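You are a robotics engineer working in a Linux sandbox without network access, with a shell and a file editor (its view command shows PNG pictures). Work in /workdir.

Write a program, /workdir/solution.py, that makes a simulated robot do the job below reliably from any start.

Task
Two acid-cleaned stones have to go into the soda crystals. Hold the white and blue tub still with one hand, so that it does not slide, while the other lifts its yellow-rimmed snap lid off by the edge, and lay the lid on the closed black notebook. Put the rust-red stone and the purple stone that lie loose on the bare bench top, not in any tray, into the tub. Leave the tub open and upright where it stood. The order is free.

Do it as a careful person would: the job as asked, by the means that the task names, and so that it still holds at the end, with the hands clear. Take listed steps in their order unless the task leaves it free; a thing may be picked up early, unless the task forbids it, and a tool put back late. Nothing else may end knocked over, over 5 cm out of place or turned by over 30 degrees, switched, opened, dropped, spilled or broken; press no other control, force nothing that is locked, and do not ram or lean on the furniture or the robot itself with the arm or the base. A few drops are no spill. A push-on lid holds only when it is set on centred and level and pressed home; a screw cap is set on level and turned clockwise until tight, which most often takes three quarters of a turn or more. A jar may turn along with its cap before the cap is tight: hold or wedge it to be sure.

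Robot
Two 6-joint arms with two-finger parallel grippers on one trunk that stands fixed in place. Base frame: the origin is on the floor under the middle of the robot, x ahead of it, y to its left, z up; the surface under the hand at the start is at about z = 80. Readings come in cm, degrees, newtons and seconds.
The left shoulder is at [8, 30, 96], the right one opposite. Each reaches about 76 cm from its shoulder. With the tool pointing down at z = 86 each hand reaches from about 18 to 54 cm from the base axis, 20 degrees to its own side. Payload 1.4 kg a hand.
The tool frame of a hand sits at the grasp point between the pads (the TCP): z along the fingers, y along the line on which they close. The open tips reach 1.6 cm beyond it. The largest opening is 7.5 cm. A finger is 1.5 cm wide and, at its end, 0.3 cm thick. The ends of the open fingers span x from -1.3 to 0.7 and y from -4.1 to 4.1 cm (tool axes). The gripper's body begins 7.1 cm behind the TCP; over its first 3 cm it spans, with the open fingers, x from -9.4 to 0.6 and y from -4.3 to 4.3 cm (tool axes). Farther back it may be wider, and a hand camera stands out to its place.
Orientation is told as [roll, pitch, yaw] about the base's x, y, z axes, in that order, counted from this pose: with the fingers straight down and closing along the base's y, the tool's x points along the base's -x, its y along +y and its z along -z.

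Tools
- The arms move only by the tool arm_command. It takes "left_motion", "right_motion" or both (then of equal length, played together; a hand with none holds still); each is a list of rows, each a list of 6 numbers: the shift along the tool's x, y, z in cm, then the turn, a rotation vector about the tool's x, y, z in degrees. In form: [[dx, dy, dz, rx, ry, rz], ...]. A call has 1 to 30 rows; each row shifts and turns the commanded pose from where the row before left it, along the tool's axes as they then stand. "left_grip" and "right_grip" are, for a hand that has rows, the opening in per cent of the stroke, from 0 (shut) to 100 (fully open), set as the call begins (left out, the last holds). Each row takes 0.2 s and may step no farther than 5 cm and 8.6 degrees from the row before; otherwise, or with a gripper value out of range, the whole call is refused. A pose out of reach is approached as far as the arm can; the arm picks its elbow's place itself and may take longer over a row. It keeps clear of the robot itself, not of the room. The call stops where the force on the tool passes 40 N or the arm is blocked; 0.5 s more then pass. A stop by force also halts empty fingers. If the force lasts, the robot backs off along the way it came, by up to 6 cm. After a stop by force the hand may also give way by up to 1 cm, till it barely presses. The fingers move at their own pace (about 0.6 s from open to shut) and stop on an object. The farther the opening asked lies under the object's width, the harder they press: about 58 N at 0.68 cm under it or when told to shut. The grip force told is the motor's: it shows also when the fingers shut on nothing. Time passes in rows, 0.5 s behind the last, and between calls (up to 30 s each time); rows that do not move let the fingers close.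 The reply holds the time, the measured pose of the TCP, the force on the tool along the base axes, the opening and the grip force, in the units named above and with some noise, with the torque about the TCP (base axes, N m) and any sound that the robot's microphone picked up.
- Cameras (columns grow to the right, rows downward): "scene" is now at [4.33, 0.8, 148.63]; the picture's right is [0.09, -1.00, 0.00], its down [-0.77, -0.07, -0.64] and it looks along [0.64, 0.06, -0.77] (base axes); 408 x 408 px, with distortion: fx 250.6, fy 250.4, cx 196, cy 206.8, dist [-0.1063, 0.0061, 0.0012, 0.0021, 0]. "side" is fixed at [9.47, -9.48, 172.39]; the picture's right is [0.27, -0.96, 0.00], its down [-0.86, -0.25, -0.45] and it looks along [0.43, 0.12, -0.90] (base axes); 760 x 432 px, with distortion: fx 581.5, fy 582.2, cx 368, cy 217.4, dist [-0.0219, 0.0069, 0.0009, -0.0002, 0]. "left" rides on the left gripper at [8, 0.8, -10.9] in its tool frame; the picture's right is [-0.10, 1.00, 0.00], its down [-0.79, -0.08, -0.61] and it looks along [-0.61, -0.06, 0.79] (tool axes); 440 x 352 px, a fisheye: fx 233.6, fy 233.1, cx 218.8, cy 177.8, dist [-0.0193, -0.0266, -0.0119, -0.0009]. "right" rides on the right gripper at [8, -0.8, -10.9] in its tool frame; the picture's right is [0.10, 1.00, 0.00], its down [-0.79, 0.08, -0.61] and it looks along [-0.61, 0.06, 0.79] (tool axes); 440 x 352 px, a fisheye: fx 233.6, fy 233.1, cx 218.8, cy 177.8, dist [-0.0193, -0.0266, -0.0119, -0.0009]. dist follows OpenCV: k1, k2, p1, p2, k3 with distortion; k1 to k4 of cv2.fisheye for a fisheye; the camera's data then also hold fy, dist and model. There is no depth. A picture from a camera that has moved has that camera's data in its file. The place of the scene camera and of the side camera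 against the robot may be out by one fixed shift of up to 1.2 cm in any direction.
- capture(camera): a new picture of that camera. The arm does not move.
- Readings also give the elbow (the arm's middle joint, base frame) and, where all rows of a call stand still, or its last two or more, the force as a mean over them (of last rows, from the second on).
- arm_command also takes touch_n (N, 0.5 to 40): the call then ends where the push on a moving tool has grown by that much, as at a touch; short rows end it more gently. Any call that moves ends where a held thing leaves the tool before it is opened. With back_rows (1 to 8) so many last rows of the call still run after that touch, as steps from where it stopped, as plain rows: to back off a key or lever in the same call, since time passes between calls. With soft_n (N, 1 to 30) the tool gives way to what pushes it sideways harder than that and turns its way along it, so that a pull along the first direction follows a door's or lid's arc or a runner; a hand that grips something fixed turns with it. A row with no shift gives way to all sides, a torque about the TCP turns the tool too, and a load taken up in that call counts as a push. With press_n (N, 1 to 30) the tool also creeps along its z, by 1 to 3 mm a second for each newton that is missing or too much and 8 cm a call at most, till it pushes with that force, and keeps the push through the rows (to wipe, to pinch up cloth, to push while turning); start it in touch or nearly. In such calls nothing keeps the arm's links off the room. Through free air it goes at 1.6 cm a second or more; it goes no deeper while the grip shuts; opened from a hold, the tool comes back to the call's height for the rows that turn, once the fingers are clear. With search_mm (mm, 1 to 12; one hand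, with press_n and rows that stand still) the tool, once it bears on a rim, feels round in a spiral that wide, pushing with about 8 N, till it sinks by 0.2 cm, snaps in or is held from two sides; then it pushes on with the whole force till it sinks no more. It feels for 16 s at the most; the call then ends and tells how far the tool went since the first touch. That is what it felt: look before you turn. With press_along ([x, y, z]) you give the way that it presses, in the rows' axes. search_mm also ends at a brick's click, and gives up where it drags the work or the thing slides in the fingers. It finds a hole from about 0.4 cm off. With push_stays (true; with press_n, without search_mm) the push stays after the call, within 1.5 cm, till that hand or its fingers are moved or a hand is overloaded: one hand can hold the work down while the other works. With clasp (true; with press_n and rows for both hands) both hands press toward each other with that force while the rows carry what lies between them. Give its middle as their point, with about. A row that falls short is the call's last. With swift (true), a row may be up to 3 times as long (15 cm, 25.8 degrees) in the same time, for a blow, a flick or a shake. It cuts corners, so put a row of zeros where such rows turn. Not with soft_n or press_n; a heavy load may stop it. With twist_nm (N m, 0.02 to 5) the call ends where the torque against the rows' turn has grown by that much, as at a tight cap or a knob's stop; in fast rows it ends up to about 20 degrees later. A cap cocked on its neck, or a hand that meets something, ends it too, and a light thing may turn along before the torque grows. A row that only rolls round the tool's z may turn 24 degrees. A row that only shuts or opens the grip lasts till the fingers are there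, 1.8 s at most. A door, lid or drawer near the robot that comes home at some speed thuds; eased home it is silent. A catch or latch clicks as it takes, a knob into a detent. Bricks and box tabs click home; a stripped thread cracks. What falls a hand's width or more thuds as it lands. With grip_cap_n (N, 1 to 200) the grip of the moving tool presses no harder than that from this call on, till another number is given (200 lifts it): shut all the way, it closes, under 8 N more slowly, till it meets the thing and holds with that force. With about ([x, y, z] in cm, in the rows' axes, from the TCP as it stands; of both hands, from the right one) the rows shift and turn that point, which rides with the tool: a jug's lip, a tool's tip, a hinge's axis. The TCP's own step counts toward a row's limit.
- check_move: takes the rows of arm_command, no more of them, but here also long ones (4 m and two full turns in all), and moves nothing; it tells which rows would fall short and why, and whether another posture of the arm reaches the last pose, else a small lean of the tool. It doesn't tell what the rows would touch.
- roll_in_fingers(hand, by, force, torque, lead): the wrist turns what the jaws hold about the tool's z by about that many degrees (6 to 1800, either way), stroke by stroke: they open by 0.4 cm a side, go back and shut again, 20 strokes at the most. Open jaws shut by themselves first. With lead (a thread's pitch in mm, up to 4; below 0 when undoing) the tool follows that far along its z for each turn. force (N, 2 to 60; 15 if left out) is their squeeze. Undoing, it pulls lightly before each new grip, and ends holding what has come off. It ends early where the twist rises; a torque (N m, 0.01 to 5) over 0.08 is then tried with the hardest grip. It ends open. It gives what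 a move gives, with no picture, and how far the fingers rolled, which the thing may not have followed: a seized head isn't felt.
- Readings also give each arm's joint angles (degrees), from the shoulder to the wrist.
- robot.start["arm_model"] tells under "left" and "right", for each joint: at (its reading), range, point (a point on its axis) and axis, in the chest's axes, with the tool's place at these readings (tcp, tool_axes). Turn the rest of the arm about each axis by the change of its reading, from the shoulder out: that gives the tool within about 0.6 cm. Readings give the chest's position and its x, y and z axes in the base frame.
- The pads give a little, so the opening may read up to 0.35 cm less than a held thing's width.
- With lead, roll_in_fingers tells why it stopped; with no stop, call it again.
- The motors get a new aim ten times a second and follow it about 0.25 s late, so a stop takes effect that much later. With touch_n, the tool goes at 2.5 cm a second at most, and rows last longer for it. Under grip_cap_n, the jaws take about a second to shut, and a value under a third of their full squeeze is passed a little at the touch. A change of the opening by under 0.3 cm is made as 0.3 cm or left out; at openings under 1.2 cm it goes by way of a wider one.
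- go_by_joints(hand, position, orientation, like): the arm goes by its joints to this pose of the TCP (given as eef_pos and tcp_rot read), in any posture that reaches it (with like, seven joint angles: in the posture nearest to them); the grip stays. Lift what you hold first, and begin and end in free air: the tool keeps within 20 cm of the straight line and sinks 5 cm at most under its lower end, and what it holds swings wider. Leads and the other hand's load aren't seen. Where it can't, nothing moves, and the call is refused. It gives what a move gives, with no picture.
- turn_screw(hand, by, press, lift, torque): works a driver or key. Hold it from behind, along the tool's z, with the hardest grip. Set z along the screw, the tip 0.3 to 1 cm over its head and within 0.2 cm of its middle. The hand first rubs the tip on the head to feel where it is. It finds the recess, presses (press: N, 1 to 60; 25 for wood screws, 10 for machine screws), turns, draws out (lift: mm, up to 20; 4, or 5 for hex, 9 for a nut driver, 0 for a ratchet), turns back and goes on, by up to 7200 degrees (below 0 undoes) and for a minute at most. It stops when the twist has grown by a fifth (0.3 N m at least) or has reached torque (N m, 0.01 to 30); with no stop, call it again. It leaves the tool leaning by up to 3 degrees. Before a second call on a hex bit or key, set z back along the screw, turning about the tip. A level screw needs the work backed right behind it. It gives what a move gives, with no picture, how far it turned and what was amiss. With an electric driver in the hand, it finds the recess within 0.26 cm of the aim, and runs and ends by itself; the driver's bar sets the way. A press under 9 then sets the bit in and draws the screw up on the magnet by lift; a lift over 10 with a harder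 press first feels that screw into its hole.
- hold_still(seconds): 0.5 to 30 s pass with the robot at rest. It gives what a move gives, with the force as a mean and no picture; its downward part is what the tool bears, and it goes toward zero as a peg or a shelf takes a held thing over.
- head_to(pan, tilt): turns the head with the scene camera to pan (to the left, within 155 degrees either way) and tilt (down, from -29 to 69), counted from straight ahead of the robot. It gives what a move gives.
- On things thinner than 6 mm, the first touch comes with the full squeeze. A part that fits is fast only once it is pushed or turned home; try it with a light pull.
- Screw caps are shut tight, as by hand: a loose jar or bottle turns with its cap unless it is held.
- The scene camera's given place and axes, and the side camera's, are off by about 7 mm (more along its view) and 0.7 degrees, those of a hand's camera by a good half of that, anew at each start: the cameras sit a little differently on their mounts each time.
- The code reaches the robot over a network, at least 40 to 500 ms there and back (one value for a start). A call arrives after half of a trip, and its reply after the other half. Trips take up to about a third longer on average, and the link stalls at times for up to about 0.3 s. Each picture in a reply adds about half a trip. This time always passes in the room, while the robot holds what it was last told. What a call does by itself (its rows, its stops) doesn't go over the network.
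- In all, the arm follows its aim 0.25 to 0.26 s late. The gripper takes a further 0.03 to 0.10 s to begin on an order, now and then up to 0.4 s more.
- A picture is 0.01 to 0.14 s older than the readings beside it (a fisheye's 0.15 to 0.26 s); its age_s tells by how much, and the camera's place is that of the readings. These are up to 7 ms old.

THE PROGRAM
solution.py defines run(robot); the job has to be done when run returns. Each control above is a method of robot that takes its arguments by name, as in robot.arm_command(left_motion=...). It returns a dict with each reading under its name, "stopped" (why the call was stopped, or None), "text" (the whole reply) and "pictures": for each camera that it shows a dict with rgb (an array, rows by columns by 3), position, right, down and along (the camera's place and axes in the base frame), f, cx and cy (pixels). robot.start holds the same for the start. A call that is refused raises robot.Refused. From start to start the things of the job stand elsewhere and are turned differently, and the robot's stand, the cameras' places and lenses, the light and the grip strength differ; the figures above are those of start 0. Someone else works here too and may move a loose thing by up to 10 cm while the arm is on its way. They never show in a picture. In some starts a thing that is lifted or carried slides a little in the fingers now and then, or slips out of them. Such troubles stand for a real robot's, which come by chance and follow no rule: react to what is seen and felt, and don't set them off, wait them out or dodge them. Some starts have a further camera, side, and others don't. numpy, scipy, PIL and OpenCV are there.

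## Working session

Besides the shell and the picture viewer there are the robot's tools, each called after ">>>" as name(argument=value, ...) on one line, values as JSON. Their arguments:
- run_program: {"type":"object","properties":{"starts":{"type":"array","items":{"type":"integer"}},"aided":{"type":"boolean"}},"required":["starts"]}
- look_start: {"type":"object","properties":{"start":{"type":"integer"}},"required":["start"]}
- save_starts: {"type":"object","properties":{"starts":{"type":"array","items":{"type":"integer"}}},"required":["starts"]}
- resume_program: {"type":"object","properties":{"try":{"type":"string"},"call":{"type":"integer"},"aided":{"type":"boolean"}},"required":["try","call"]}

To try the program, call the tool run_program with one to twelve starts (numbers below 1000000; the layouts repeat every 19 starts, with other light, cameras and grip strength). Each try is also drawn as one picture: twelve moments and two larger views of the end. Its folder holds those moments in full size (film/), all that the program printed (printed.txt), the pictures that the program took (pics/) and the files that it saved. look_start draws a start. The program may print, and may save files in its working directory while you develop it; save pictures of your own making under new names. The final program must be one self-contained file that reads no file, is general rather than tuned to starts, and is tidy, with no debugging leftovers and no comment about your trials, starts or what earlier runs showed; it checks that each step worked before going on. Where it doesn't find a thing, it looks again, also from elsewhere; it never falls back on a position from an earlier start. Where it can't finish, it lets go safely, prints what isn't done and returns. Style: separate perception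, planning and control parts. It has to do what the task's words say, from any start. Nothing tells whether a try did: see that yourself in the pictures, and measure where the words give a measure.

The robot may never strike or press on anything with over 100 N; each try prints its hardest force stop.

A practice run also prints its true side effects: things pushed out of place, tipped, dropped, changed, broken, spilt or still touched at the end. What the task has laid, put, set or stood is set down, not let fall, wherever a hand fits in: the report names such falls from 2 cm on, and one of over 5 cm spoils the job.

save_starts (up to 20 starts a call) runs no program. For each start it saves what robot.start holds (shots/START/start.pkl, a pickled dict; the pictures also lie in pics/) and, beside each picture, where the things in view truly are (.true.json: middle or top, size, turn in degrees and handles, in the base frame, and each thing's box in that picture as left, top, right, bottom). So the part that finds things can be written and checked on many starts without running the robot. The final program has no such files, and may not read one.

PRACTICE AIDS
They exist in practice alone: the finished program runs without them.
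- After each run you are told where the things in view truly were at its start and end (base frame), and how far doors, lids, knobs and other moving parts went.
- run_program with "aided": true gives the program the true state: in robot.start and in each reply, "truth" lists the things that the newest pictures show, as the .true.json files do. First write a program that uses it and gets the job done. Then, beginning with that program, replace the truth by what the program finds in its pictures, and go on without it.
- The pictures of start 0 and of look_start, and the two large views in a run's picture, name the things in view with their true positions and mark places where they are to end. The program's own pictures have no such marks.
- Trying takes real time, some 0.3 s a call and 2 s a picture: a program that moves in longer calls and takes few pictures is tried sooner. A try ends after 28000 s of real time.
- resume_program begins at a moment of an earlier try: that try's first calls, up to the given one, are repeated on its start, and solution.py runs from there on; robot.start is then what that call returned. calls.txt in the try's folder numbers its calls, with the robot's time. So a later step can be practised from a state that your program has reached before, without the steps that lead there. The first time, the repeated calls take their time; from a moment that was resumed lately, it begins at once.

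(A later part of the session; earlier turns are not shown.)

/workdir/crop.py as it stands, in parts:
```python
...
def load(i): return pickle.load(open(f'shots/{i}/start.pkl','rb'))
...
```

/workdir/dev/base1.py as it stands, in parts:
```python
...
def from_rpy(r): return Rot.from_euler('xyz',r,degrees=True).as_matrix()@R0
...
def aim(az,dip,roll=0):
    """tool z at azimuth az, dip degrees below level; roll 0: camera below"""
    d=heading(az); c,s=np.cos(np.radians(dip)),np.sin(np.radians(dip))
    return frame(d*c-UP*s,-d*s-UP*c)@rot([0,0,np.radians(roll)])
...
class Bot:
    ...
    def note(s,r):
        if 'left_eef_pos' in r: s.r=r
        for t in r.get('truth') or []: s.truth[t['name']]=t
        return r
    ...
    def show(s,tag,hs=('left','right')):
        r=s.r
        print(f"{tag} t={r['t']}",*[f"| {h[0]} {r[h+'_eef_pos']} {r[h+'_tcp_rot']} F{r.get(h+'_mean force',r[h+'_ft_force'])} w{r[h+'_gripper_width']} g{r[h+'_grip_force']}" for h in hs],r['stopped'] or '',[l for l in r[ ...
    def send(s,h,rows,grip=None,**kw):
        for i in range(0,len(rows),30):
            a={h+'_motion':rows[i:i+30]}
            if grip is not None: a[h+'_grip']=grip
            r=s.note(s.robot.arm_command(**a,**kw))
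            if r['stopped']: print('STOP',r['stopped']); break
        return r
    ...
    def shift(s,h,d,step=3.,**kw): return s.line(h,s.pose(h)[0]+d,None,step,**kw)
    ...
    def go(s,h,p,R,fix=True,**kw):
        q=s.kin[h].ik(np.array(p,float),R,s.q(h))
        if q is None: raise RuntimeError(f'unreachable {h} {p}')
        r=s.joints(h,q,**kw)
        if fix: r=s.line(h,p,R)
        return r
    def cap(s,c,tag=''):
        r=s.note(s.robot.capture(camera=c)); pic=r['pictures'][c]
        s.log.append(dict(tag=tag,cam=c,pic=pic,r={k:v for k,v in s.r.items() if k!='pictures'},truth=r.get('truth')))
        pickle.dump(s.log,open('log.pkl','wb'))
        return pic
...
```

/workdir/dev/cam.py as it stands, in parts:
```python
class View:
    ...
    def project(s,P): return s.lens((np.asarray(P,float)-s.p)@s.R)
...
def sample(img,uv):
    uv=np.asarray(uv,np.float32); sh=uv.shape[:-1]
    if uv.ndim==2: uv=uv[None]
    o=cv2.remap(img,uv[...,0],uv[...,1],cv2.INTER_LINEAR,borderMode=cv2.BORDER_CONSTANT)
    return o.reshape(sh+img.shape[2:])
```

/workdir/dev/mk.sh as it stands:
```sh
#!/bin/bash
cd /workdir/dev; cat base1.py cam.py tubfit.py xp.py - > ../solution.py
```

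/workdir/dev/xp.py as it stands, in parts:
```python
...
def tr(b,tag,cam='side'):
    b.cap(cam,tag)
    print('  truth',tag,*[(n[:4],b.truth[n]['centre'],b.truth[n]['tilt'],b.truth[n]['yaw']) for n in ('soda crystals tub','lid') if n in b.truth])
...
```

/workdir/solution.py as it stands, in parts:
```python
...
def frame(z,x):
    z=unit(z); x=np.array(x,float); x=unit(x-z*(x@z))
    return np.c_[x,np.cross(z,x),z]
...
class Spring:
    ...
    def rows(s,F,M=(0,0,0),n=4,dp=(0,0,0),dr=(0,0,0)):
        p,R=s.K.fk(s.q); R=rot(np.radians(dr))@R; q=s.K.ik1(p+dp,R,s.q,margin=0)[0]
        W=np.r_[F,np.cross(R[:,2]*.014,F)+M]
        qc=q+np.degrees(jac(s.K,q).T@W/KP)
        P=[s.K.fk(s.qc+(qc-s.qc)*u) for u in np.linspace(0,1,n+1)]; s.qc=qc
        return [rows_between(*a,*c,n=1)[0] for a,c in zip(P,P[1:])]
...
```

View /workdir/v/a.png

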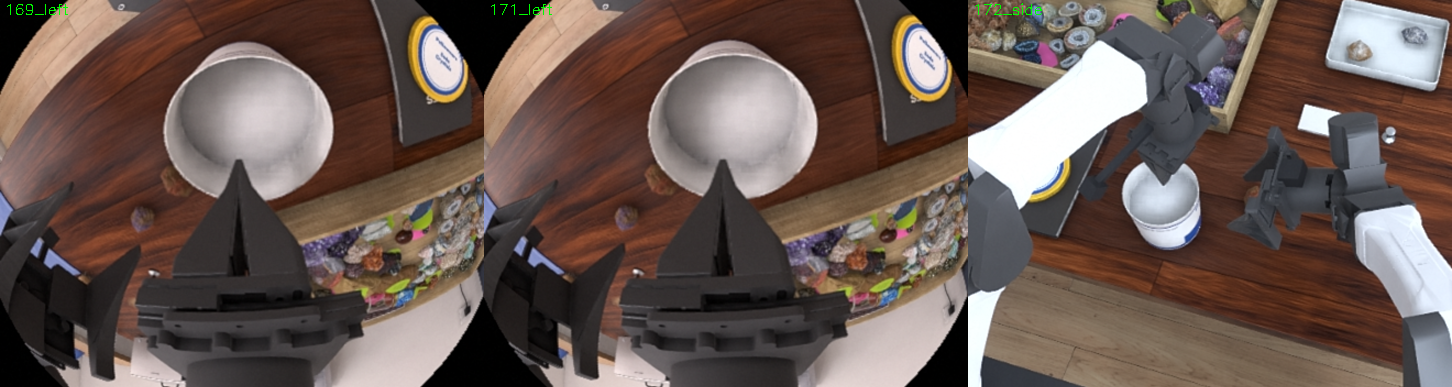

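```bash
cd /workdir; dev/mk.sh <<'E'
def run(robot):
    b=Bot(robot)
    R=aim(-20,88)
    b.go('left',np.array([43.8,16.1,94.]),R,grip=0); b.send('left',[Z]); b.cap('left'); b.show('above')
    for i in range(9):
        b.shift('left',-UP*1,step=.5); b.show('d',['left'])
    tr(b,'','left'); tr(b,'')
    b.shift('left',UP*12)
    for i in range(4):
        b.note(robot.hold_still(seconds=30)); tr(b,'')
E
```

```text
(no output)
```

>>> resume_program(try="029_start0", call=131, aided=true)

```text
start 0: the program ran to its end; ended at 294 s after 24 calls; force stops 0; side effects: none; picture: runs/031_start0/film.png
truly, at the start (base frame, cm): soda crystals tub middle [44.2, 16.5, 85.4], turned 25.0 degrees; field-found jasper middle [51.2, 4.4, 81.4], turned -169.0 degrees; field-found fluorite middle [54.9, -4.7, 81.4], turned 132.0 degrees; lid middle [44.2, 16.5, 90.6], turned 25.0 degrees; notebook middle [47.0, 40.0, 80.6], turned -90.0 degrees; microfibre cloth middle [48.1, -50.1, 80.3], its own corners [[31.5, -33.1, 80.3], [31.3, -65.5, 80.4], [63.6, -66.3, 80.3], [63.8, -34.0, 80.5]], 100% lying open; nail brush middle [66.0, -36.0, 81.7], turned -80.0 degrees; green stilbite note middle [66.2, 33.4, 80.8], its own corners [[64.0, 36.4, 80.8], [63.9, 30.6, 80.8], [69.1, 31.7, 80.8], [68.8, 35.5, 80.8]], 100% lying open; peach stilbite on basalt middle [66.8, 33.2, 82.0], turned -90.0 degrees; green bismuth note middle [67.4, 27.0, 80.8], its own corners [[65.1, 29.3, 80.9], [64.6, 25.1, 80.8], [69.8, 24.3, 80.8], [69.6, 29.8, 80.8]], 100% lying open; bismuth crystal middle [67.2, 25.6, 81.6], turned -90.0 degrees; red agate geode middle [66.5, 40.5, 81.9], turned -90.0 degrees; big amethyst cluster middle [66.2, 17.7, 82.9], turned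 -90.0 degrees; alabaster slab middle [70.9, 27.0, 81.4], turned -90.0 degrees; long dark amethyst middle [70.5, 20.9, 82.4], turned -90.0 degrees; blue agate slice middle [71.4, 36.5, 81.1], turned -90.0 degrees
truly, at the end (base frame, cm): soda crystals tub middle [45.0, 15.6, 85.4], turned 26.0 degrees; field-found jasper middle [51.2, 4.4, 81.4], turned -169.0 degrees; field-found fluorite middle [54.9, -4.7, 81.4], turned 132.0 degrees; big amethyst cluster middle [66.2, 17.7, 82.9], turned -90.0 degrees; porcelain streak plate middle [69.0, -2.0, 80.3], turned -90.0 degrees; lid middle [46.3, 40.3, 81.8], turned 52.0 degrees; notebook middle [47.0, 40.0, 80.6], turned -90.0 degrees; pale amethyst middle [70.9, 15.9, 82.9], turned -90.0 degrees; long dark amethyst middle [70.5, 20.9, 82.4], turned -90.0 degrees; peach stilbite on basalt middle [66.8, 33.2, 82.0], turned -90.0 degrees; steel pin magnet middle [69.0, -14.0, 81.3], turned -90.0 degrees; small dark amethyst middle [73.3, 15.1, 81.8], turned -90.0 degrees; white magnesite slab middle [73.3, 27.5, 81.5], turned -90.0 degrees; grey and purple jasper middle [76.9, 17.2, 82.2], turned -90.0 degrees; long pink dolomite middle [76.8, 24.4, 81.6], turned -90.0 degrees; blue agate slice middle [71.4, 36.5, 81.1], turned -90.0 degrees
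above t=154.3 | l [43.81, 16.08, 94.16] [-0.1, -2.3, -20.0] F[-4.44, 2.37, -1.09] w0.0 g40.9 | r [44.13, 4.24, 95.32] [-9.9, -71.0, 99.9] F[3.45, 2.03, -0.79] w7.5 g0.1  
d t=156.1 | l [43.98, 16.01, 93.58] [-0.1, -2.7, -19.9] F[-0.1, 1.5, 2.3] w0.0 g41.5  
d t=157.3 | l [43.89, 15.98, 92.33] [-0.1, -2.3, -19.9] F[1.0, 0.2, 1.6] w0.0 g41.3  
d t=158.6 | l [43.87, 15.99, 91.33] [-0.1, -2.4, -19.9] F[1.9, -0.3, 0.9] w0.0 g41.4  
d t=159.8 | l [43.89, 15.93, 90.29] [-0.1, -2.4, -19.9] F[-3.1, 2.4, 0.4] w0.0 g41.4  
d t=161.1 | l [43.98, 15.91, 89.32] [-0.1, -2.5, -19.9] F[2.6, -0.6, 2.4] w0.0 g41.2  
d t=162.3 | l [44.02, 15.89, 88.48] [-0.1, -2.6, -19.9] F[0.5, 1.0, 1.9] w0.0 g41.5  
d t=163.6 | l [43.95, 15.87, 87.43] [-0.1, -2.6, -19.9] F[2.6, -0.5, 1.6] w0.0 g41.5  
d t=164.9 | l [44.06, 15.85, 86.67] [-0.1, -3.0, -19.9] F[2.1, -0.2, 4.0] w0.0 g41.4  
d t=166.1 | l [44.17, 15.82, 85.97] [-0.1, -3.6, -19.9] F[0.4, 0.2, 3.0] w0.0 g42.0  
  truth  ('soda', [44.9, 15.7, 85.4], 1, 26.0) ('lid', [46.3, 40.3, 81.8], 0, 52.0)
  truth  ('soda', [44.9, 15.7, 85.4], 1, 26.0) ('lid', [46.3, 40.3, 81.8], 0, 52.0)
  truth  ('soda', [45.0, 15.6, 85.4], 0, 26.0) ('lid', [46.3, 40.3, 81.8], 0, 52.0)
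  truth  ('soda', [45.0, 15.6, 85.4], 0, 26.0) ('lid', [46.3, 40.3, 81.8], 0, 52.0)
  truth  ('soda', [45.0, 15.6, 85.4], 0, 26.0) ('lid', [46.3, 40.3, 81.8], 0, 52.0)
  truth  ('soda', [45.0, 15.6, 85.4], 0, 26.0) ('lid', [46.3, 40.3, 81.8], 0, 52.0)
```

```bash
cd /workdir/dev; cat > t7.py <<'E'
exec(open('base1.py').read()); exec(open('cam.py').read())
import sys
out=[]
for run,idx,h,ys in (('031',1,'left',(0,)),('031',2,'left',(0,)),('029',6,'right',(-3.75,)),('029',6,'right',(3.75,))):
    L=pickle.load(open(f'../runs/{run}_start0/log.pkl','rb'))[idx]; v=View(L['pic']); r=L['r']
    p=np.array(r[h+'_eef_pos']); R=from_rpy(r[h+'_tcp_rot'])
    if L['cam']=='left' and h=='left':
        out.append(cv2.resize(v.rgb[...,::-1],(500,400))); continue
    X,Zz=np.meshgrid(np.arange(-12,10,.044),np.arange(-12,5.6,.044))
    P=np.stack([X,0*X+ys[0],Zz],-1)@R.T+p
    im=sample(v.rgb,v.project(P))[...,::-1].astype(float); im=(255*(im/255)**.7).astype(np.uint8).copy()
    for x in range(-12,10,2):
        for z in range(-12,6,2): cv2.circle(im,(int((x+12)/.044),int((z+12)/.044)),3 if x==0 and z==0 else 1,(0,255,0),-1)
    out.append(cv2.resize(im,(500,400)))
cv2.imwrite('../v/a.png',np.vstack([np.hstack(out[:2]),np.hstack(out[2:])]))
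E
python3 t7.py
```

```text
(no output)
```

View /workdir/v/a.png

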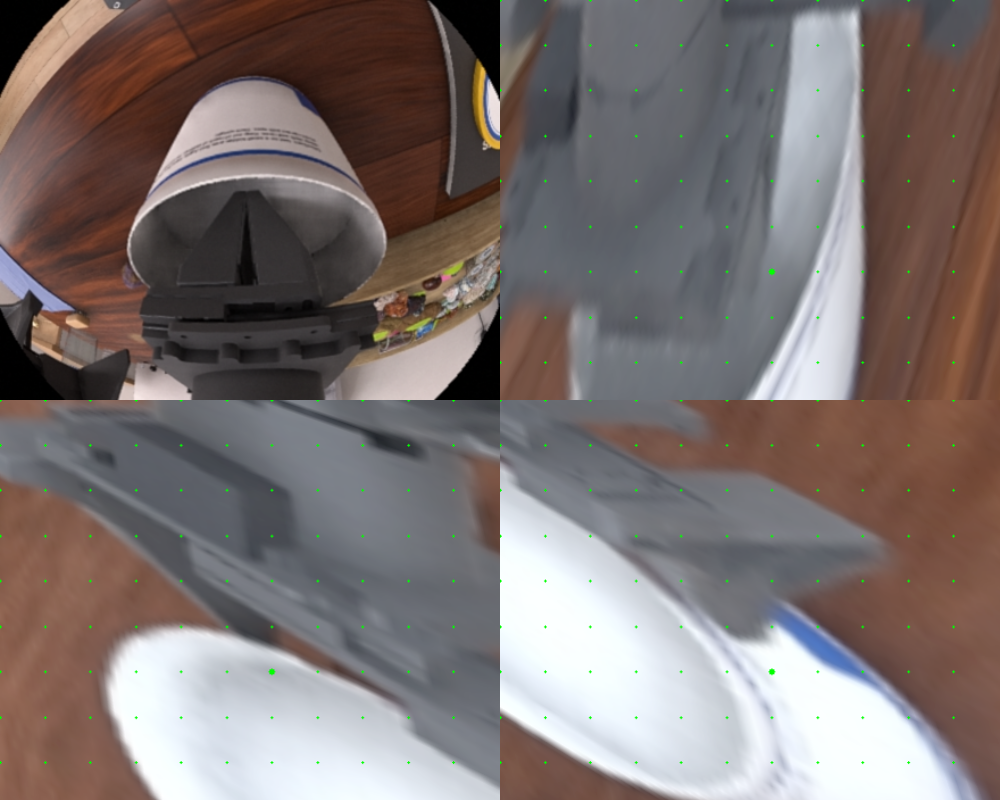

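```bash
cd /workdir/dev; cat > t7.py <<'E'
exec(open('base1.py').read()); exec(open('cam.py').read())
out=[]
for run in ('028','029'):
  for L in pickle.load(open(f'../runs/{run}_start0/log.pkl','rb')):
    if L['cam']!='side' or len(out)>=4: continue
    h='left'; v=View(L['pic']); r=L['r']
    p=np.array(r[h+'_eef_pos']); R=from_rpy(r[h+'_tcp_rot'])
    X,Zz=np.meshgrid(np.arange(-12,10,.044),np.arange(-13,4.6,.044))
    P=np.stack([X,0*X+np.sign(R[2,1])*1,Zz],-1)@R.T+p
    im=sample(v.rgb,v.project(P))[...,::-1].astype(float); im=(255*(im/255)**.8).astype(np.uint8).copy()
    for x in range(-12,10,1):
        for z in range(-13,5,1): cv2.circle(im,(int((x+12)/.044),int((z+13)/.044)),3 if x==0 and z==0 else 1 if x%2==0 and z%2==0 else 0,(0,255,0),-1)
    out.append(cv2.resize(im,(650,520)))
cv2.imwrite('../v/a.png',np.hstack(out[1:3]))
E
python3 t7.py
```

```text
(no output)
```

View /workdir/v/a.png

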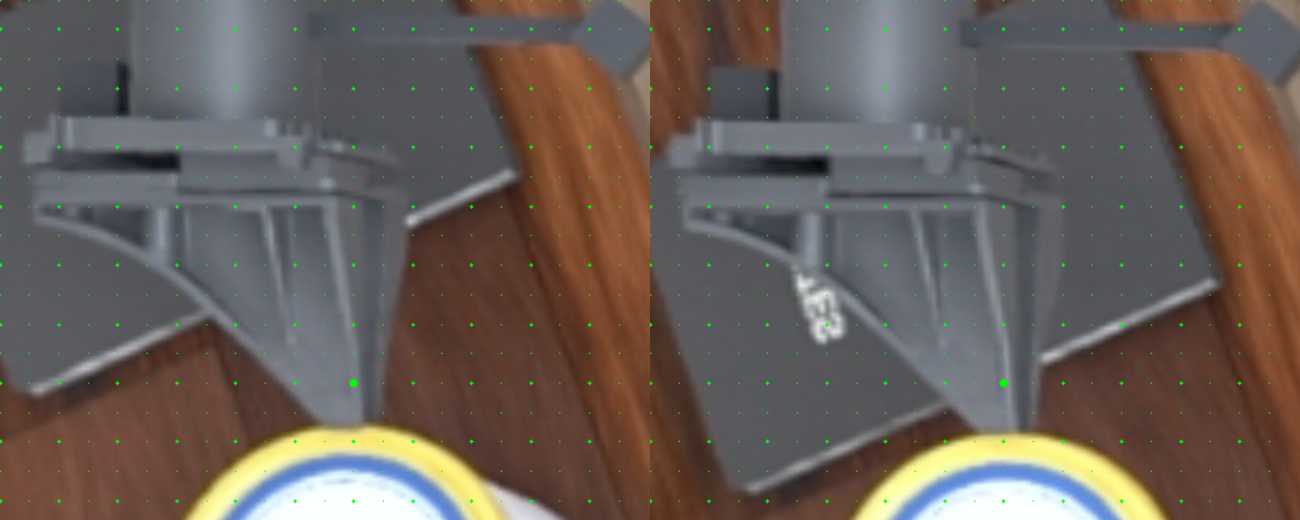

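```bash
cd /workdir/dev; cat > data.py <<'E'
import json,glob,pickle
def start(n):
    S=pickle.load(open(f'/workdir/shots/{n}/start.pkl','rb')); T={}
    for f in glob.glob(f'/workdir/shots/{n}/pics/*.true.json'):
        d=json.load(open(f)); d=d if isinstance(d,list) else d.get('things') or list(d.values())[0]
        for t in d: T[t['name']]=t
    return S,T
E
cat > t8.py <<'E'
exec(open('base1.py').read()); exec(open('cam.py').read()); from data import start
out=[]
X,Y=np.meshgrid(np.arange(85,28,-.25),np.arange(30,-35,-.25),indexing='ij')
for n in range(18):
    S,T=start(n); v=View(S['pictures']['scene'])
    im=sample(v.rgb,v.project(np.stack([X,Y,0*X+81.4],-1)))[...,::-1].copy()
    for k in ('field-found jasper','field-found fluorite'):
        c=T[k]['centre']; cv2.circle(im,(int((30-c[1])*4),int((85-c[0])*4)),20,(0,255,0),1)
    cv2.putText(im,str(n),(3,220),0,.5,(255,255,255)); out.append(im)
cv2.imwrite('../v/a.png',np.vstack([np.hstack(out[i:i+6]) for i in (0,6,12)]))
E
python3 t8.py
```

```text
(no output)
```

View /workdir/v/a.png

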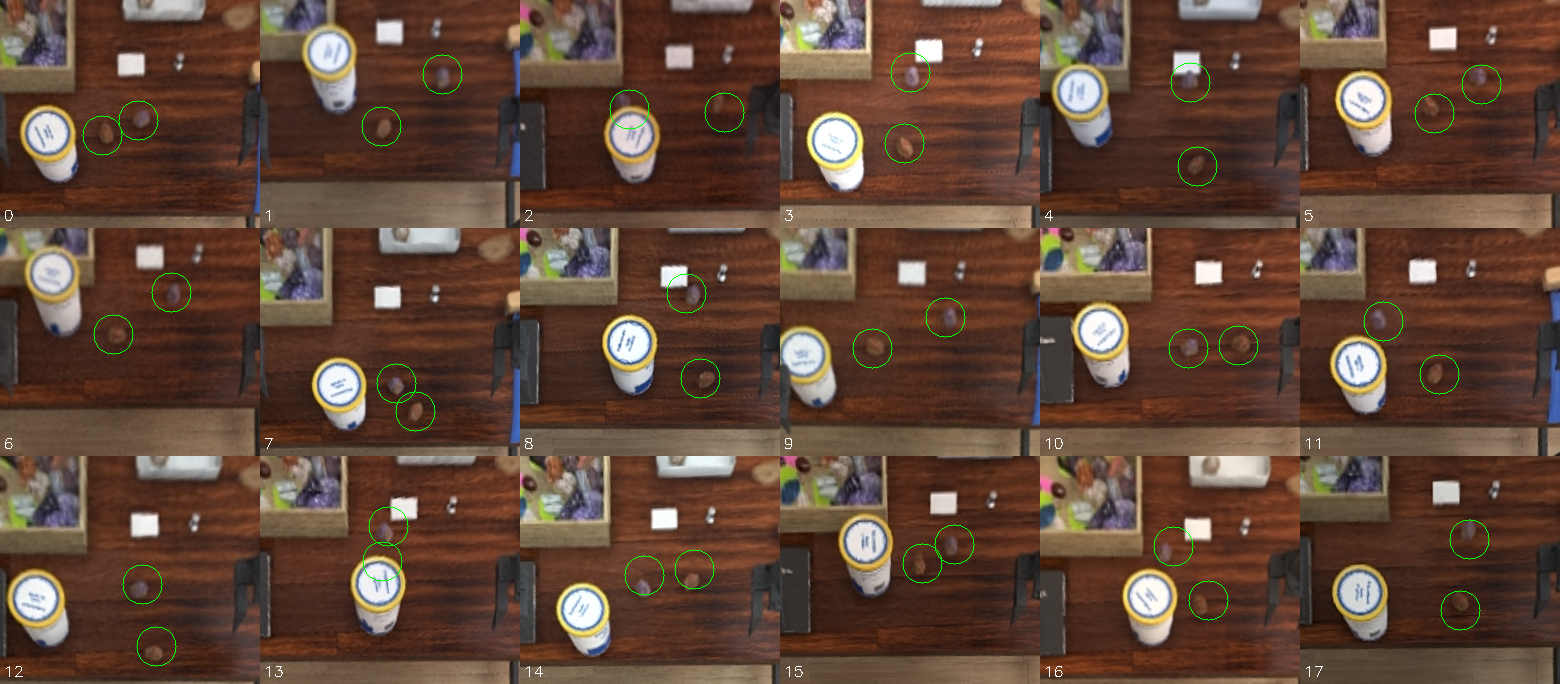

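```bash
cd /workdir/dev; cat > t8.py <<'E'
exec(open('base1.py').read()); exec(open('cam.py').read()); from data import start
from scipy import ndimage as ni
out=[]
X,Y=np.meshgrid(np.arange(80,32,-.25),np.arange(20,-30,-.25),indexing='ij')
for n in (1,2,4,6,10,15,16,17):
    S,T=start(n); v=View(S['pictures']['scene'])
    im=sample(v.rgb.astype(np.float32),v.project(np.stack([X,Y,0*X+81.4],-1)))
    L=np.log(cv2.GaussianBlur(im,(0,0),1.5)+4); l=L.mean(2); a=L[...,1]-L[...,0]; b=L[...,2]-L[...,1]
    F=np.stack([l,a,b],-1); B=ni.median_filter(F,(1,61,1)); D=F-B
    # whiten
    d=D.reshape(-1,3); ok=np.ones(len(d),bool)
    for _ in range(5):
        C=np.cov(d[ok].T); m=np.einsum('ij,jk,ik->i',d,np.linalg.inv(C),d); ok=m<9
    s=f'{n} sd {np.sqrt(np.diag(C))} bg {np.median(F.reshape(-1,3),0)}'
    M=np.sqrt(m).reshape(l.shape)
    col=[np.clip(im[...,::-1]*1.6,0,255).astype(np.uint8)]+[cv2.cvtColor(np.clip(x,0,255).astype(np.uint8),cv2.COLOR_GRAY2BGR) for x in (128+D[...,1]*500,128+D[...,2]*500,128+(D[...,1]*.6-D[...,2])*800,M*25)]
    out.append(np.vstack(col)); print(s)
cv2.imwrite('../v/a.png',np.hstack(out))
E
python3 t8.py
```

```text
1 sd [0.03 0.01 0.01] bg [ 4.01 -0.48 -0.22]
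2 sd [0.05 0.02 0.03] bg [ 3.82 -0.6  -0.3 ]
4 sd [0.04 0.01 0.02] bg [ 3.96 -0.5  -0.24]
6 sd [0.03 0.01 0.02] bg [ 3.92 -0.54 -0.3 ]
10 sd [0.04 0.01 0.01] bg [ 4.14 -0.53 -0.3 ]
15 sd [0.04 0.01 0.02] bg [ 3.87 -0.55 -0.33]
16 sd [0.05 0.01 0.02] bg [ 4.06 -0.57 -0.37]
17 sd [0.04 0.01 0.01] bg [ 3.89 -0.5  -0.3 ]
```

View /workdir/v/a.png

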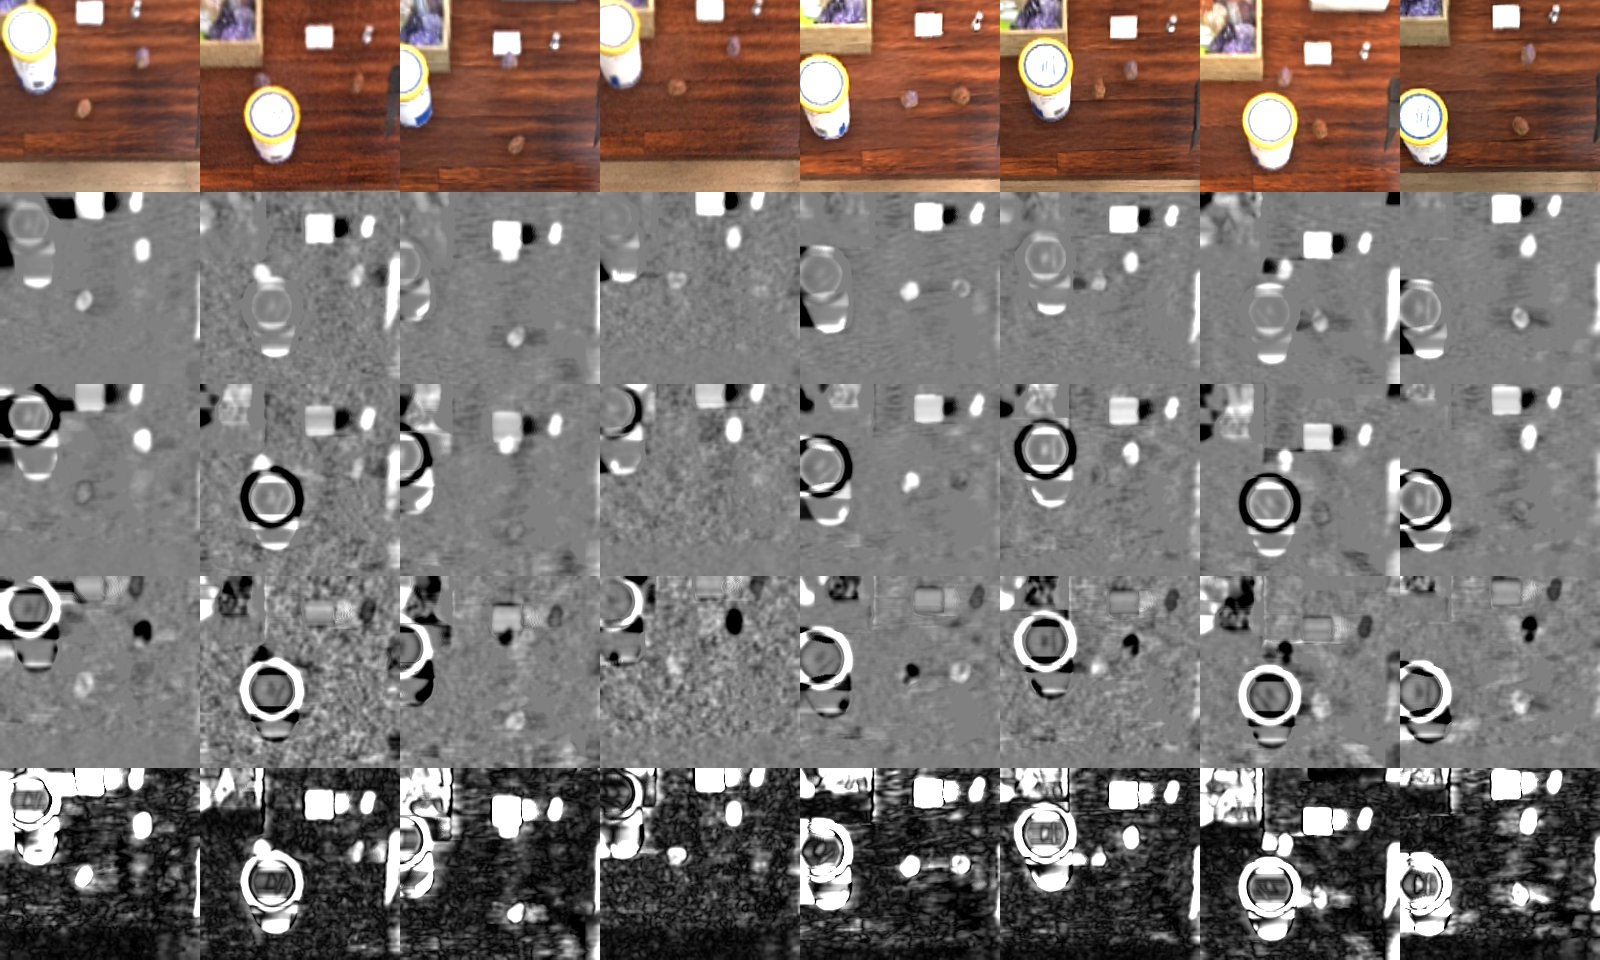

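```bash
mkdir -p /workdir/src; cd /workdir/src; cat > a_geometry.py <<'E'
"""Open the soda tub with two hands, lay its lid on the notebook and put the two loose stones in.

Lengths are in cm, angles in degrees and forces in N unless a name says otherwise.
"""
from collections import namedtuple

import cv2
import numpy as np
from scipy import ndimage
from scipy.optimize import least_squares
from scipy.spatial.transform import Rotation

# ======================================================================================
# The things of the job, and geometry
# ======================================================================================

BENCH = 80.0
TUB_HEIGHT, TUB_FOOT_R, TUB_RIM_R = 10.7, 5.0, 5.53
STRIPE_HEIGHT, FILL_HEIGHT = 9.5, 5.5
LID_R, LID_BOTTOM, LID_TOP = 5.84, 10.23, 11.08
NOTEBOOK_TOP = 1.3
STONE_HEIGHT, STONE_R = 2.8, 2.0
STONES = ("rust-red", "purple")
FULL_OPENING = 7.5
UP = np.array([0.0, 0.0, 1.0])

Pose = namedtuple("Pose", "p R")


class Trouble(Exception):
    """A step did not work out."""


def unit(v):
    return np.asarray(v, float) / np.linalg.norm(v)


def turn(vector):
    """Rotation matrix of a rotation vector in radians."""
    return cv2.Rodrigues(np.asarray(vector, float))[0]


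def turn_vector(matrix):
    return Rotation.from_matrix(matrix).as_rotvec()


def heading(azimuth):
    a = np.radians(azimuth)
    return np.stack([np.cos(a), np.sin(a), 0 * a], -1)


def azimuth_of(v):
    return np.degrees(np.arctan2(v[1], v[0]))


def flat_distance(a, b):
    return np.linalg.norm((np.asarray(a)[..., :2] - np.asarray(b)[..., :2]), axis=-1)


def aim(azimuth, dip, roll=0.0):
    """Tool axes with the fingers pointing along azimuth, dip below level; roll 0 has the camera below."""
    ahead, c, s = heading(azimuth), np.cos(np.radians(dip)), np.sin(np.radians(dip))
    z, x = ahead * c - UP * s, -ahead * s - UP * c
    return np.c_[x, np.cross(z, x), z] @ turn([0, 0, np.radians(roll)])


def moved(pose, shift):
    return Pose(pose.p + shift, pose.R)


def within(frame, pose):
    """A pose given in the base frame, as seen from frame."""
    return Pose((pose.p - frame.p) @ frame.R, frame.R.T @ pose.R)


def placed(frame, pose):
    """A pose given in frame, as seen from the base."""
    return Pose(frame.p + frame.R @ pose.p, frame.R @ pose.R)


def wall_radius(height):
    return TUB_FOOT_R + (TUB_RIM_R - TUB_FOOT_R) * height / TUB_HEIGHT

E
cat > b_view.py <<'E'

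# ======================================================================================
# Perception
# ======================================================================================

class View:
    """A picture with the place and lens of its camera."""

    def __init__(self, picture, shift=0.0):
        self.rgb = np.asarray(picture["rgb"]).astype(np.float32)
        self.p = np.array(picture["position"], float) + shift
        self.R = Rotation.from_matrix(np.c_[picture["right"], picture["down"], picture["along"]]).as_matrix()
        self.focal = np.array([picture["f"], picture.get("fy", picture["f"])])
        self.centre = np.array([picture["cx"], picture["cy"]])
        self.dist = np.r_[picture.get("dist", []), np.zeros(5)]
        self.fisheye = picture.get("model") == "fisheye"

    def project(self, points):
        """Pixels of base-frame points; what lies outside the lens's field lands outside the picture."""
        local, k = (np.asarray(points, float) - self.p) @ self.R, self.dist
        x, y, z = local[..., 0], local[..., 1], local[..., 2]
        radius = np.hypot(x, y) + 1e-9
        angle = np.arctan2(radius, z)
        if self.fisheye:
            a2 = angle ** 2
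            gain = angle * (1 + a2 * (k[0] + a2 * (k[1] + a2 * (k[2] + a2 * k[3])))) / radius
            u, v = x * gain, y * gain
        else:
            x, y = x / np.maximum(z, 1e-3), y / np.maximum(z, 1e-3)
            r2 = np.minimum(x * x + y * y, 4.0)
            gain = 1 + r2 * (k[0] + r2 * (k[1] + r2 * k[4]))
            u = x * gain + 2 * k[2] * x * y + k[3] * (r2 + 2 * x * x)
            v = y * gain + k[2] * (r2 + 2 * y * y) + 2 * k[3] * x * y
        pixels = np.stack([u, v], -1) * self.focal + self.centre
        return np.where((angle < 1.0)[..., None], pixels, -99.0)

    def sees(self, pixels, border=3):
        size = np.array(self.rgb.shape[1::-1])
        return ((pixels > border) & (pixels < size - 1 - border)).all(-1)


def sample(image, pixels):
    """Values of image at an array of (column, row) pairs; zero outside."""
    pixels = np.asarray(pixels, np.float32)
    flat = pixels.reshape(-1, 2)
    flat = np.vstack([flat, np.zeros((-len(flat) % 512, 2), np.float32)]).reshape(-1, 512, 2)
    values = cv2.remap(image, flat[..., 0], flat[..., 1], cv2.INTER_LINEAR, borderMode=cv2.BORDER_CONSTANT)
    return values.reshape((-1,) + image.shape[2:])[:pixels.size // 2].reshape(pixels.shape[:-1] + image.shape[2:])

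E
cat > f_kin.py <<'E'

# ======================================================================================
# Planning
# ======================================================================================

class Kinematics:
    """One arm's chain of six joints."""

    STIFFNESS = np.array([80.0, 80.0, 80.0, 10.0, 10.0, 10.0])  # N m per radian

    def __init__(self, model, chest):
        self.used = [i for i, axis in enumerate(model["axis"]) if np.linalg.norm(axis) > 0.5]
        self.zero = np.array(model["at"])[self.used]
        self.limits = np.array(model["range"])[self.used]
        self.points = np.array(model["point"])[self.used] + chest
        self.axes = np.array([unit(model["axis"][i]) for i in self.used])
        self.tool = Pose(np.array(model["tcp"]) + chest,
                         Rotation.from_matrix(np.array(model["tool_axes"]).T).as_matrix())

    def chain(self, q):
        """The tool's pose, and a point and the axis of each joint."""
        R, shift, points, axes = np.eye(3), np.zeros(3), [], []
        for point, axis, angle in zip(self.points, self.axes, np.radians(q - self.zero)):
            points.append(R @ point + shift)
            axes.append(R @ axis)
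            R = R @ turn(axis * angle)
            shift = points[-1] - R @ point
        return Pose(R @ self.tool.p + shift, R @ self.tool.R), np.array(points), np.array(axes)

    def forward(self, q):
        return self.chain(q)[0]

    def refine(self, goal, q, margin):
        """Joint angles next to q that come closest to goal, and the remaining error."""
        error = np.inf
        for _ in range(40):
            pose, points, axes = self.chain(q)
            miss = np.r_[goal.p - pose.p, 20 * turn_vector(goal.R @ pose.R.T)]
            last, error = error, np.linalg.norm(miss)
            if error < 0.02 or abs(last - error) < 0.002:
                break
            jacobian = np.vstack([np.cross(axes, pose.p - points).T, 20 * axes.T])
            step = np.degrees(np.linalg.solve(jacobian.T @ jacobian + np.eye(6), jacobian.T @ miss))
            q = np.clip(q + step * min(1, 20 / abs(step).max()), self.limits[:, 0] + margin, self.limits[:, 1] - margin)
        return q, error

    def solve(self, goal, near=None, margin=3.0):
        """Joint angles that reach goal, or None."""
        guesses = [] if near is None else [near]
        for guess in guesses + [np.array([0.0, 30, 100, 0, 90, 0])]:
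            q, error = self.refine(goal, guess, margin)
            if error < 0.1:
                return q
        return None

    def loaded(self, q, force):
        """The joint aim with which the soft arm, held at q, presses with force at its fingertips."""
        pose, points, axes = self.chain(q)
        levers = (pose.p + 1.4 * pose.R[:, 2] - points) / 100
        return q + np.degrees(np.cross(axes, levers) @ force / self.STIFFNESS)


def rows_between(start, end, count):
    """Rows for arm_command that lead straight from start to end."""
    twist = turn_vector(start.R.T @ end.R)
    step = (end.p - start.p) / count
    return [[float(a) for a in np.r_[step @ start.R @ turn(twist * i / count), np.degrees(twist) / count]]
            for i in range(count)]


def straight_rows(start, end, pace):
    angle = np.degrees(np.linalg.norm(turn_vector(start.R.T @ end.R)))
    return rows_between(start, end, int(max(np.linalg.norm(end.p - start.p) / pace, angle / (2 * pace))) + 1)


def joint_rows(kinematics, start, end, count):
    """Rows that follow the straight line between two sets of joint angles."""
    poses = [kinematics.forward(q) for q in np.linspace(start, end, count + 1)]
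    return [rows_between(a, b, 1)[0] for a, b in zip(poses, poses[1:])]


def paced_joint_rows(kinematics, start, end, pace):
    fine = np.array(joint_rows(kinematics, start, end, 12))
    longest = max(np.linalg.norm(fine[:, :3], axis=1).max(), np.linalg.norm(fine[:, 3:], axis=1).max() / 2)
    return joint_rows(kinematics, start, end, int(12 * longest / pace) + 1)


def ready_pose(side):
    """Raised, out of the head camera's way, with the fingers standing against the far wall."""
    sign = 1 if side == "left" else -1
    return Pose(np.array([47.0, 36.0 * sign, 114.0]), aim(8 * sign, 15))

E
cat > h_control.py <<'E'

# ======================================================================================
# Control
# ======================================================================================

STILL = [0.0] * 6
FAST, CAREFUL, SLOW = 3.3, 1.5, 0.5  # cm a row


class Link:
    """The robot with its newest readings."""

    def __init__(self, robot):
        self.robot, self.readings = robot, robot.start

    def call(self, control, **arguments):
        try:
            reply = getattr(self.robot, control)(**arguments)
        except self.robot.Refused as refusal:
            raise Trouble(f"{control} was refused: {refusal}") from refusal
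        if "left_eef_pos" in reply:
            self.readings = reply
        return reply

    def picture(self, camera):
        return self.call("capture", camera=camera)["pictures"][camera]

    def heard(self, sound):
        return any(line.startswith("heard") and sound in line for line in self.readings["text"].splitlines())


class Arm:
    def __init__(self, link, side):
        self.link, self.side = link, side
        start = link.robot.start
        self.kinematics = Kinematics(start["arm_model"][side], np.array(start["chest position"]))
        self.camera_error = np.zeros(3)

    @property
    def pose(self):
        readings = self.link.readings
        R = Rotation.from_euler("xyz", readings[f"{self.side}_tcp_rot"], degrees=True).as_matrix()
        return Pose(np.array(readings[f"{self.side}_eef_pos"], float), R @ np.diag([-1.0, 1.0, -1.0]))

    @property
    def joints(self):
        return np.array(self.link.readings[f"{self.side}_joint angles"], float)[self.kinematics.used]

    @property
    def opening(self):
        return self.link.readings[f"{self.side}_gripper_width"]

    def play(self, rows, opening=None, **options):
        if opening is not None:
            options[f"{self.side}_grip"] = float(np.clip(100 * opening / FULL_OPENING, 0, 100))
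        for first in range(0, len(rows), 30):
            reply = self.link.call("arm_command", **{f"{self.side}_motion": rows[first:first + 30]}, **options)
            if reply["stopped"]:
                raise Trouble(f"the {self.side} arm {reply['stopped']}")

    def grip(self, opening, **options):
        self.play([STILL] * 5, opening, **options)

    def line(self, goal, pace=CAREFUL, opening=None):
        self.play(straight_rows(self.pose, goal, pace), opening)

    def shift(self, by, pace=CAREFUL, opening=None):
        self.line(moved(self.pose, by), pace, opening)

    def swing(self, goal, pace=FAST, opening=None):
        """Go to goal by the joints; for changes of posture in free air."""
        q = self.kinematics.solve(goal, self.joints)
        if q is None:
            raise Trouble(f"the {self.side} arm can't reach {np.round(goal.p)}")
        self.play(paced_joint_rows(self.kinematics, self.joints, q, pace), opening)

    def look(self):
        self.play([STILL])
        return View(self.link.picture(self.side), self.pose.R @ self.camera_error)

E
cat > ../dev/dbg.py <<'E'

# ---- development only
import pickle as _pk
np.set_printoptions(precision=2,suppress=True,linewidth=200)
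_LOG=[]; TRUTH={}
_call=Link.call
def _logged(self,control,**a):
    r=_call(self,control,**a)
    for t in r.get('truth') or []: TRUTH[t['name']]=t
    if control=='capture':
        _LOG.append(dict(cam=a['camera'],pic=r['pictures'][a['camera']],r={k:v for k,v in self.readings.items() if k!='pictures'},truth=r.get('truth')))
        _pk.dump(_LOG[-1],open(f'cap{len(_LOG)-1:03d}.pkl','wb'))
    if r.get('stopped'): print('  STOP',r['stopped'][:150])
    for l in r['text'].splitlines():
        if l.startswith('heard') or 'short' in l: print('  ',l[:200])
    return r
Link.call=_logged
def D(*a):
    T=TRUTH.get('soda crystals tub'); L=TRUTH.get('lid')
    print(f'[{len(_LOG)-1}]',*[f'{x:.2f}' if isinstance(x,float) else x for x in a],*(['| T',T['centre'],T['tilt'],'L',L['centre'],L['tilt']] if T and L else []))
E
cat > ../dev/build.sh <<'E'
#!/bin/bash
# build.sh [extra file]: dev build with logging
cd /workdir; cat src/[a-z]_*.py dev/dbg.py $1 > solution.py; python3 -m py_compile solution.py
E
chmod +x ../dev/build.sh; cat > ../dev/x.py <<'E'
def run(robot):
    link=Link(robot); arms=[Arm(link,s) for s in ('left','right')]
    for a in arms:
        a.shift(UP*9); a.swing(ready_pose(a.side)); D(a.pose.p,a.joints); a.look()
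    link.call('head_to',pan=5,tilt=52); link.picture('scene')
    for a,n in zip(arms[::-1],('field-found fluorite','field-found jasper')):
        c=np.array(TRUTH.get(n,TRUTH['field-found fluorite'])['centre']); base=a.kinematics.points[0]; az=azimuth_of(c-base)
        if flat_distance(c,TRUTH['lid']['centre'])<20 and a.side=='left' or flat_distance(c,base)>68: a=arms[1]; base=a.kinematics.points[0]; az=azimuth_of(c-base)
        for dip in (70,60,50,40):
            R=aim(az,dip); P=Pose(c+UP*14-heading(az)*5,R)
            if a.kinematics.solve(P) is not None: break
        a.swing(P); a.look(); a.shift(-UP*4+R[:,1]*(-4 if a.side=='right' else 4)); a.look(); a.shift(UP*4); a.swing(ready_pose(a.side))
E
cd ..; dev/build.sh dev/x.py; python3 - <<'E'
import pickle
S=pickle.load(open('/workdir/shots/0/start.pkl','rb')); print([k for k in S])
E
```

```text
['stopped', 'text', 't', 'left_eef_pos', 'left_tcp_rot', 'left_ft_force', 'left_ft_torque', 'left_gripper_width', 'left_grip_force', 'left_joint angles', 'left_elbow', 'right_eef_pos', 'right_tcp_rot', 'right_ft_force', 'right_ft_torque', 'right_gripper_width', 'right_grip_force', 'right_joint angles', 'right_elbow', 'chest position', 'chest axes', 'head pan, tilt', 'pictures', 'arm_model']
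```

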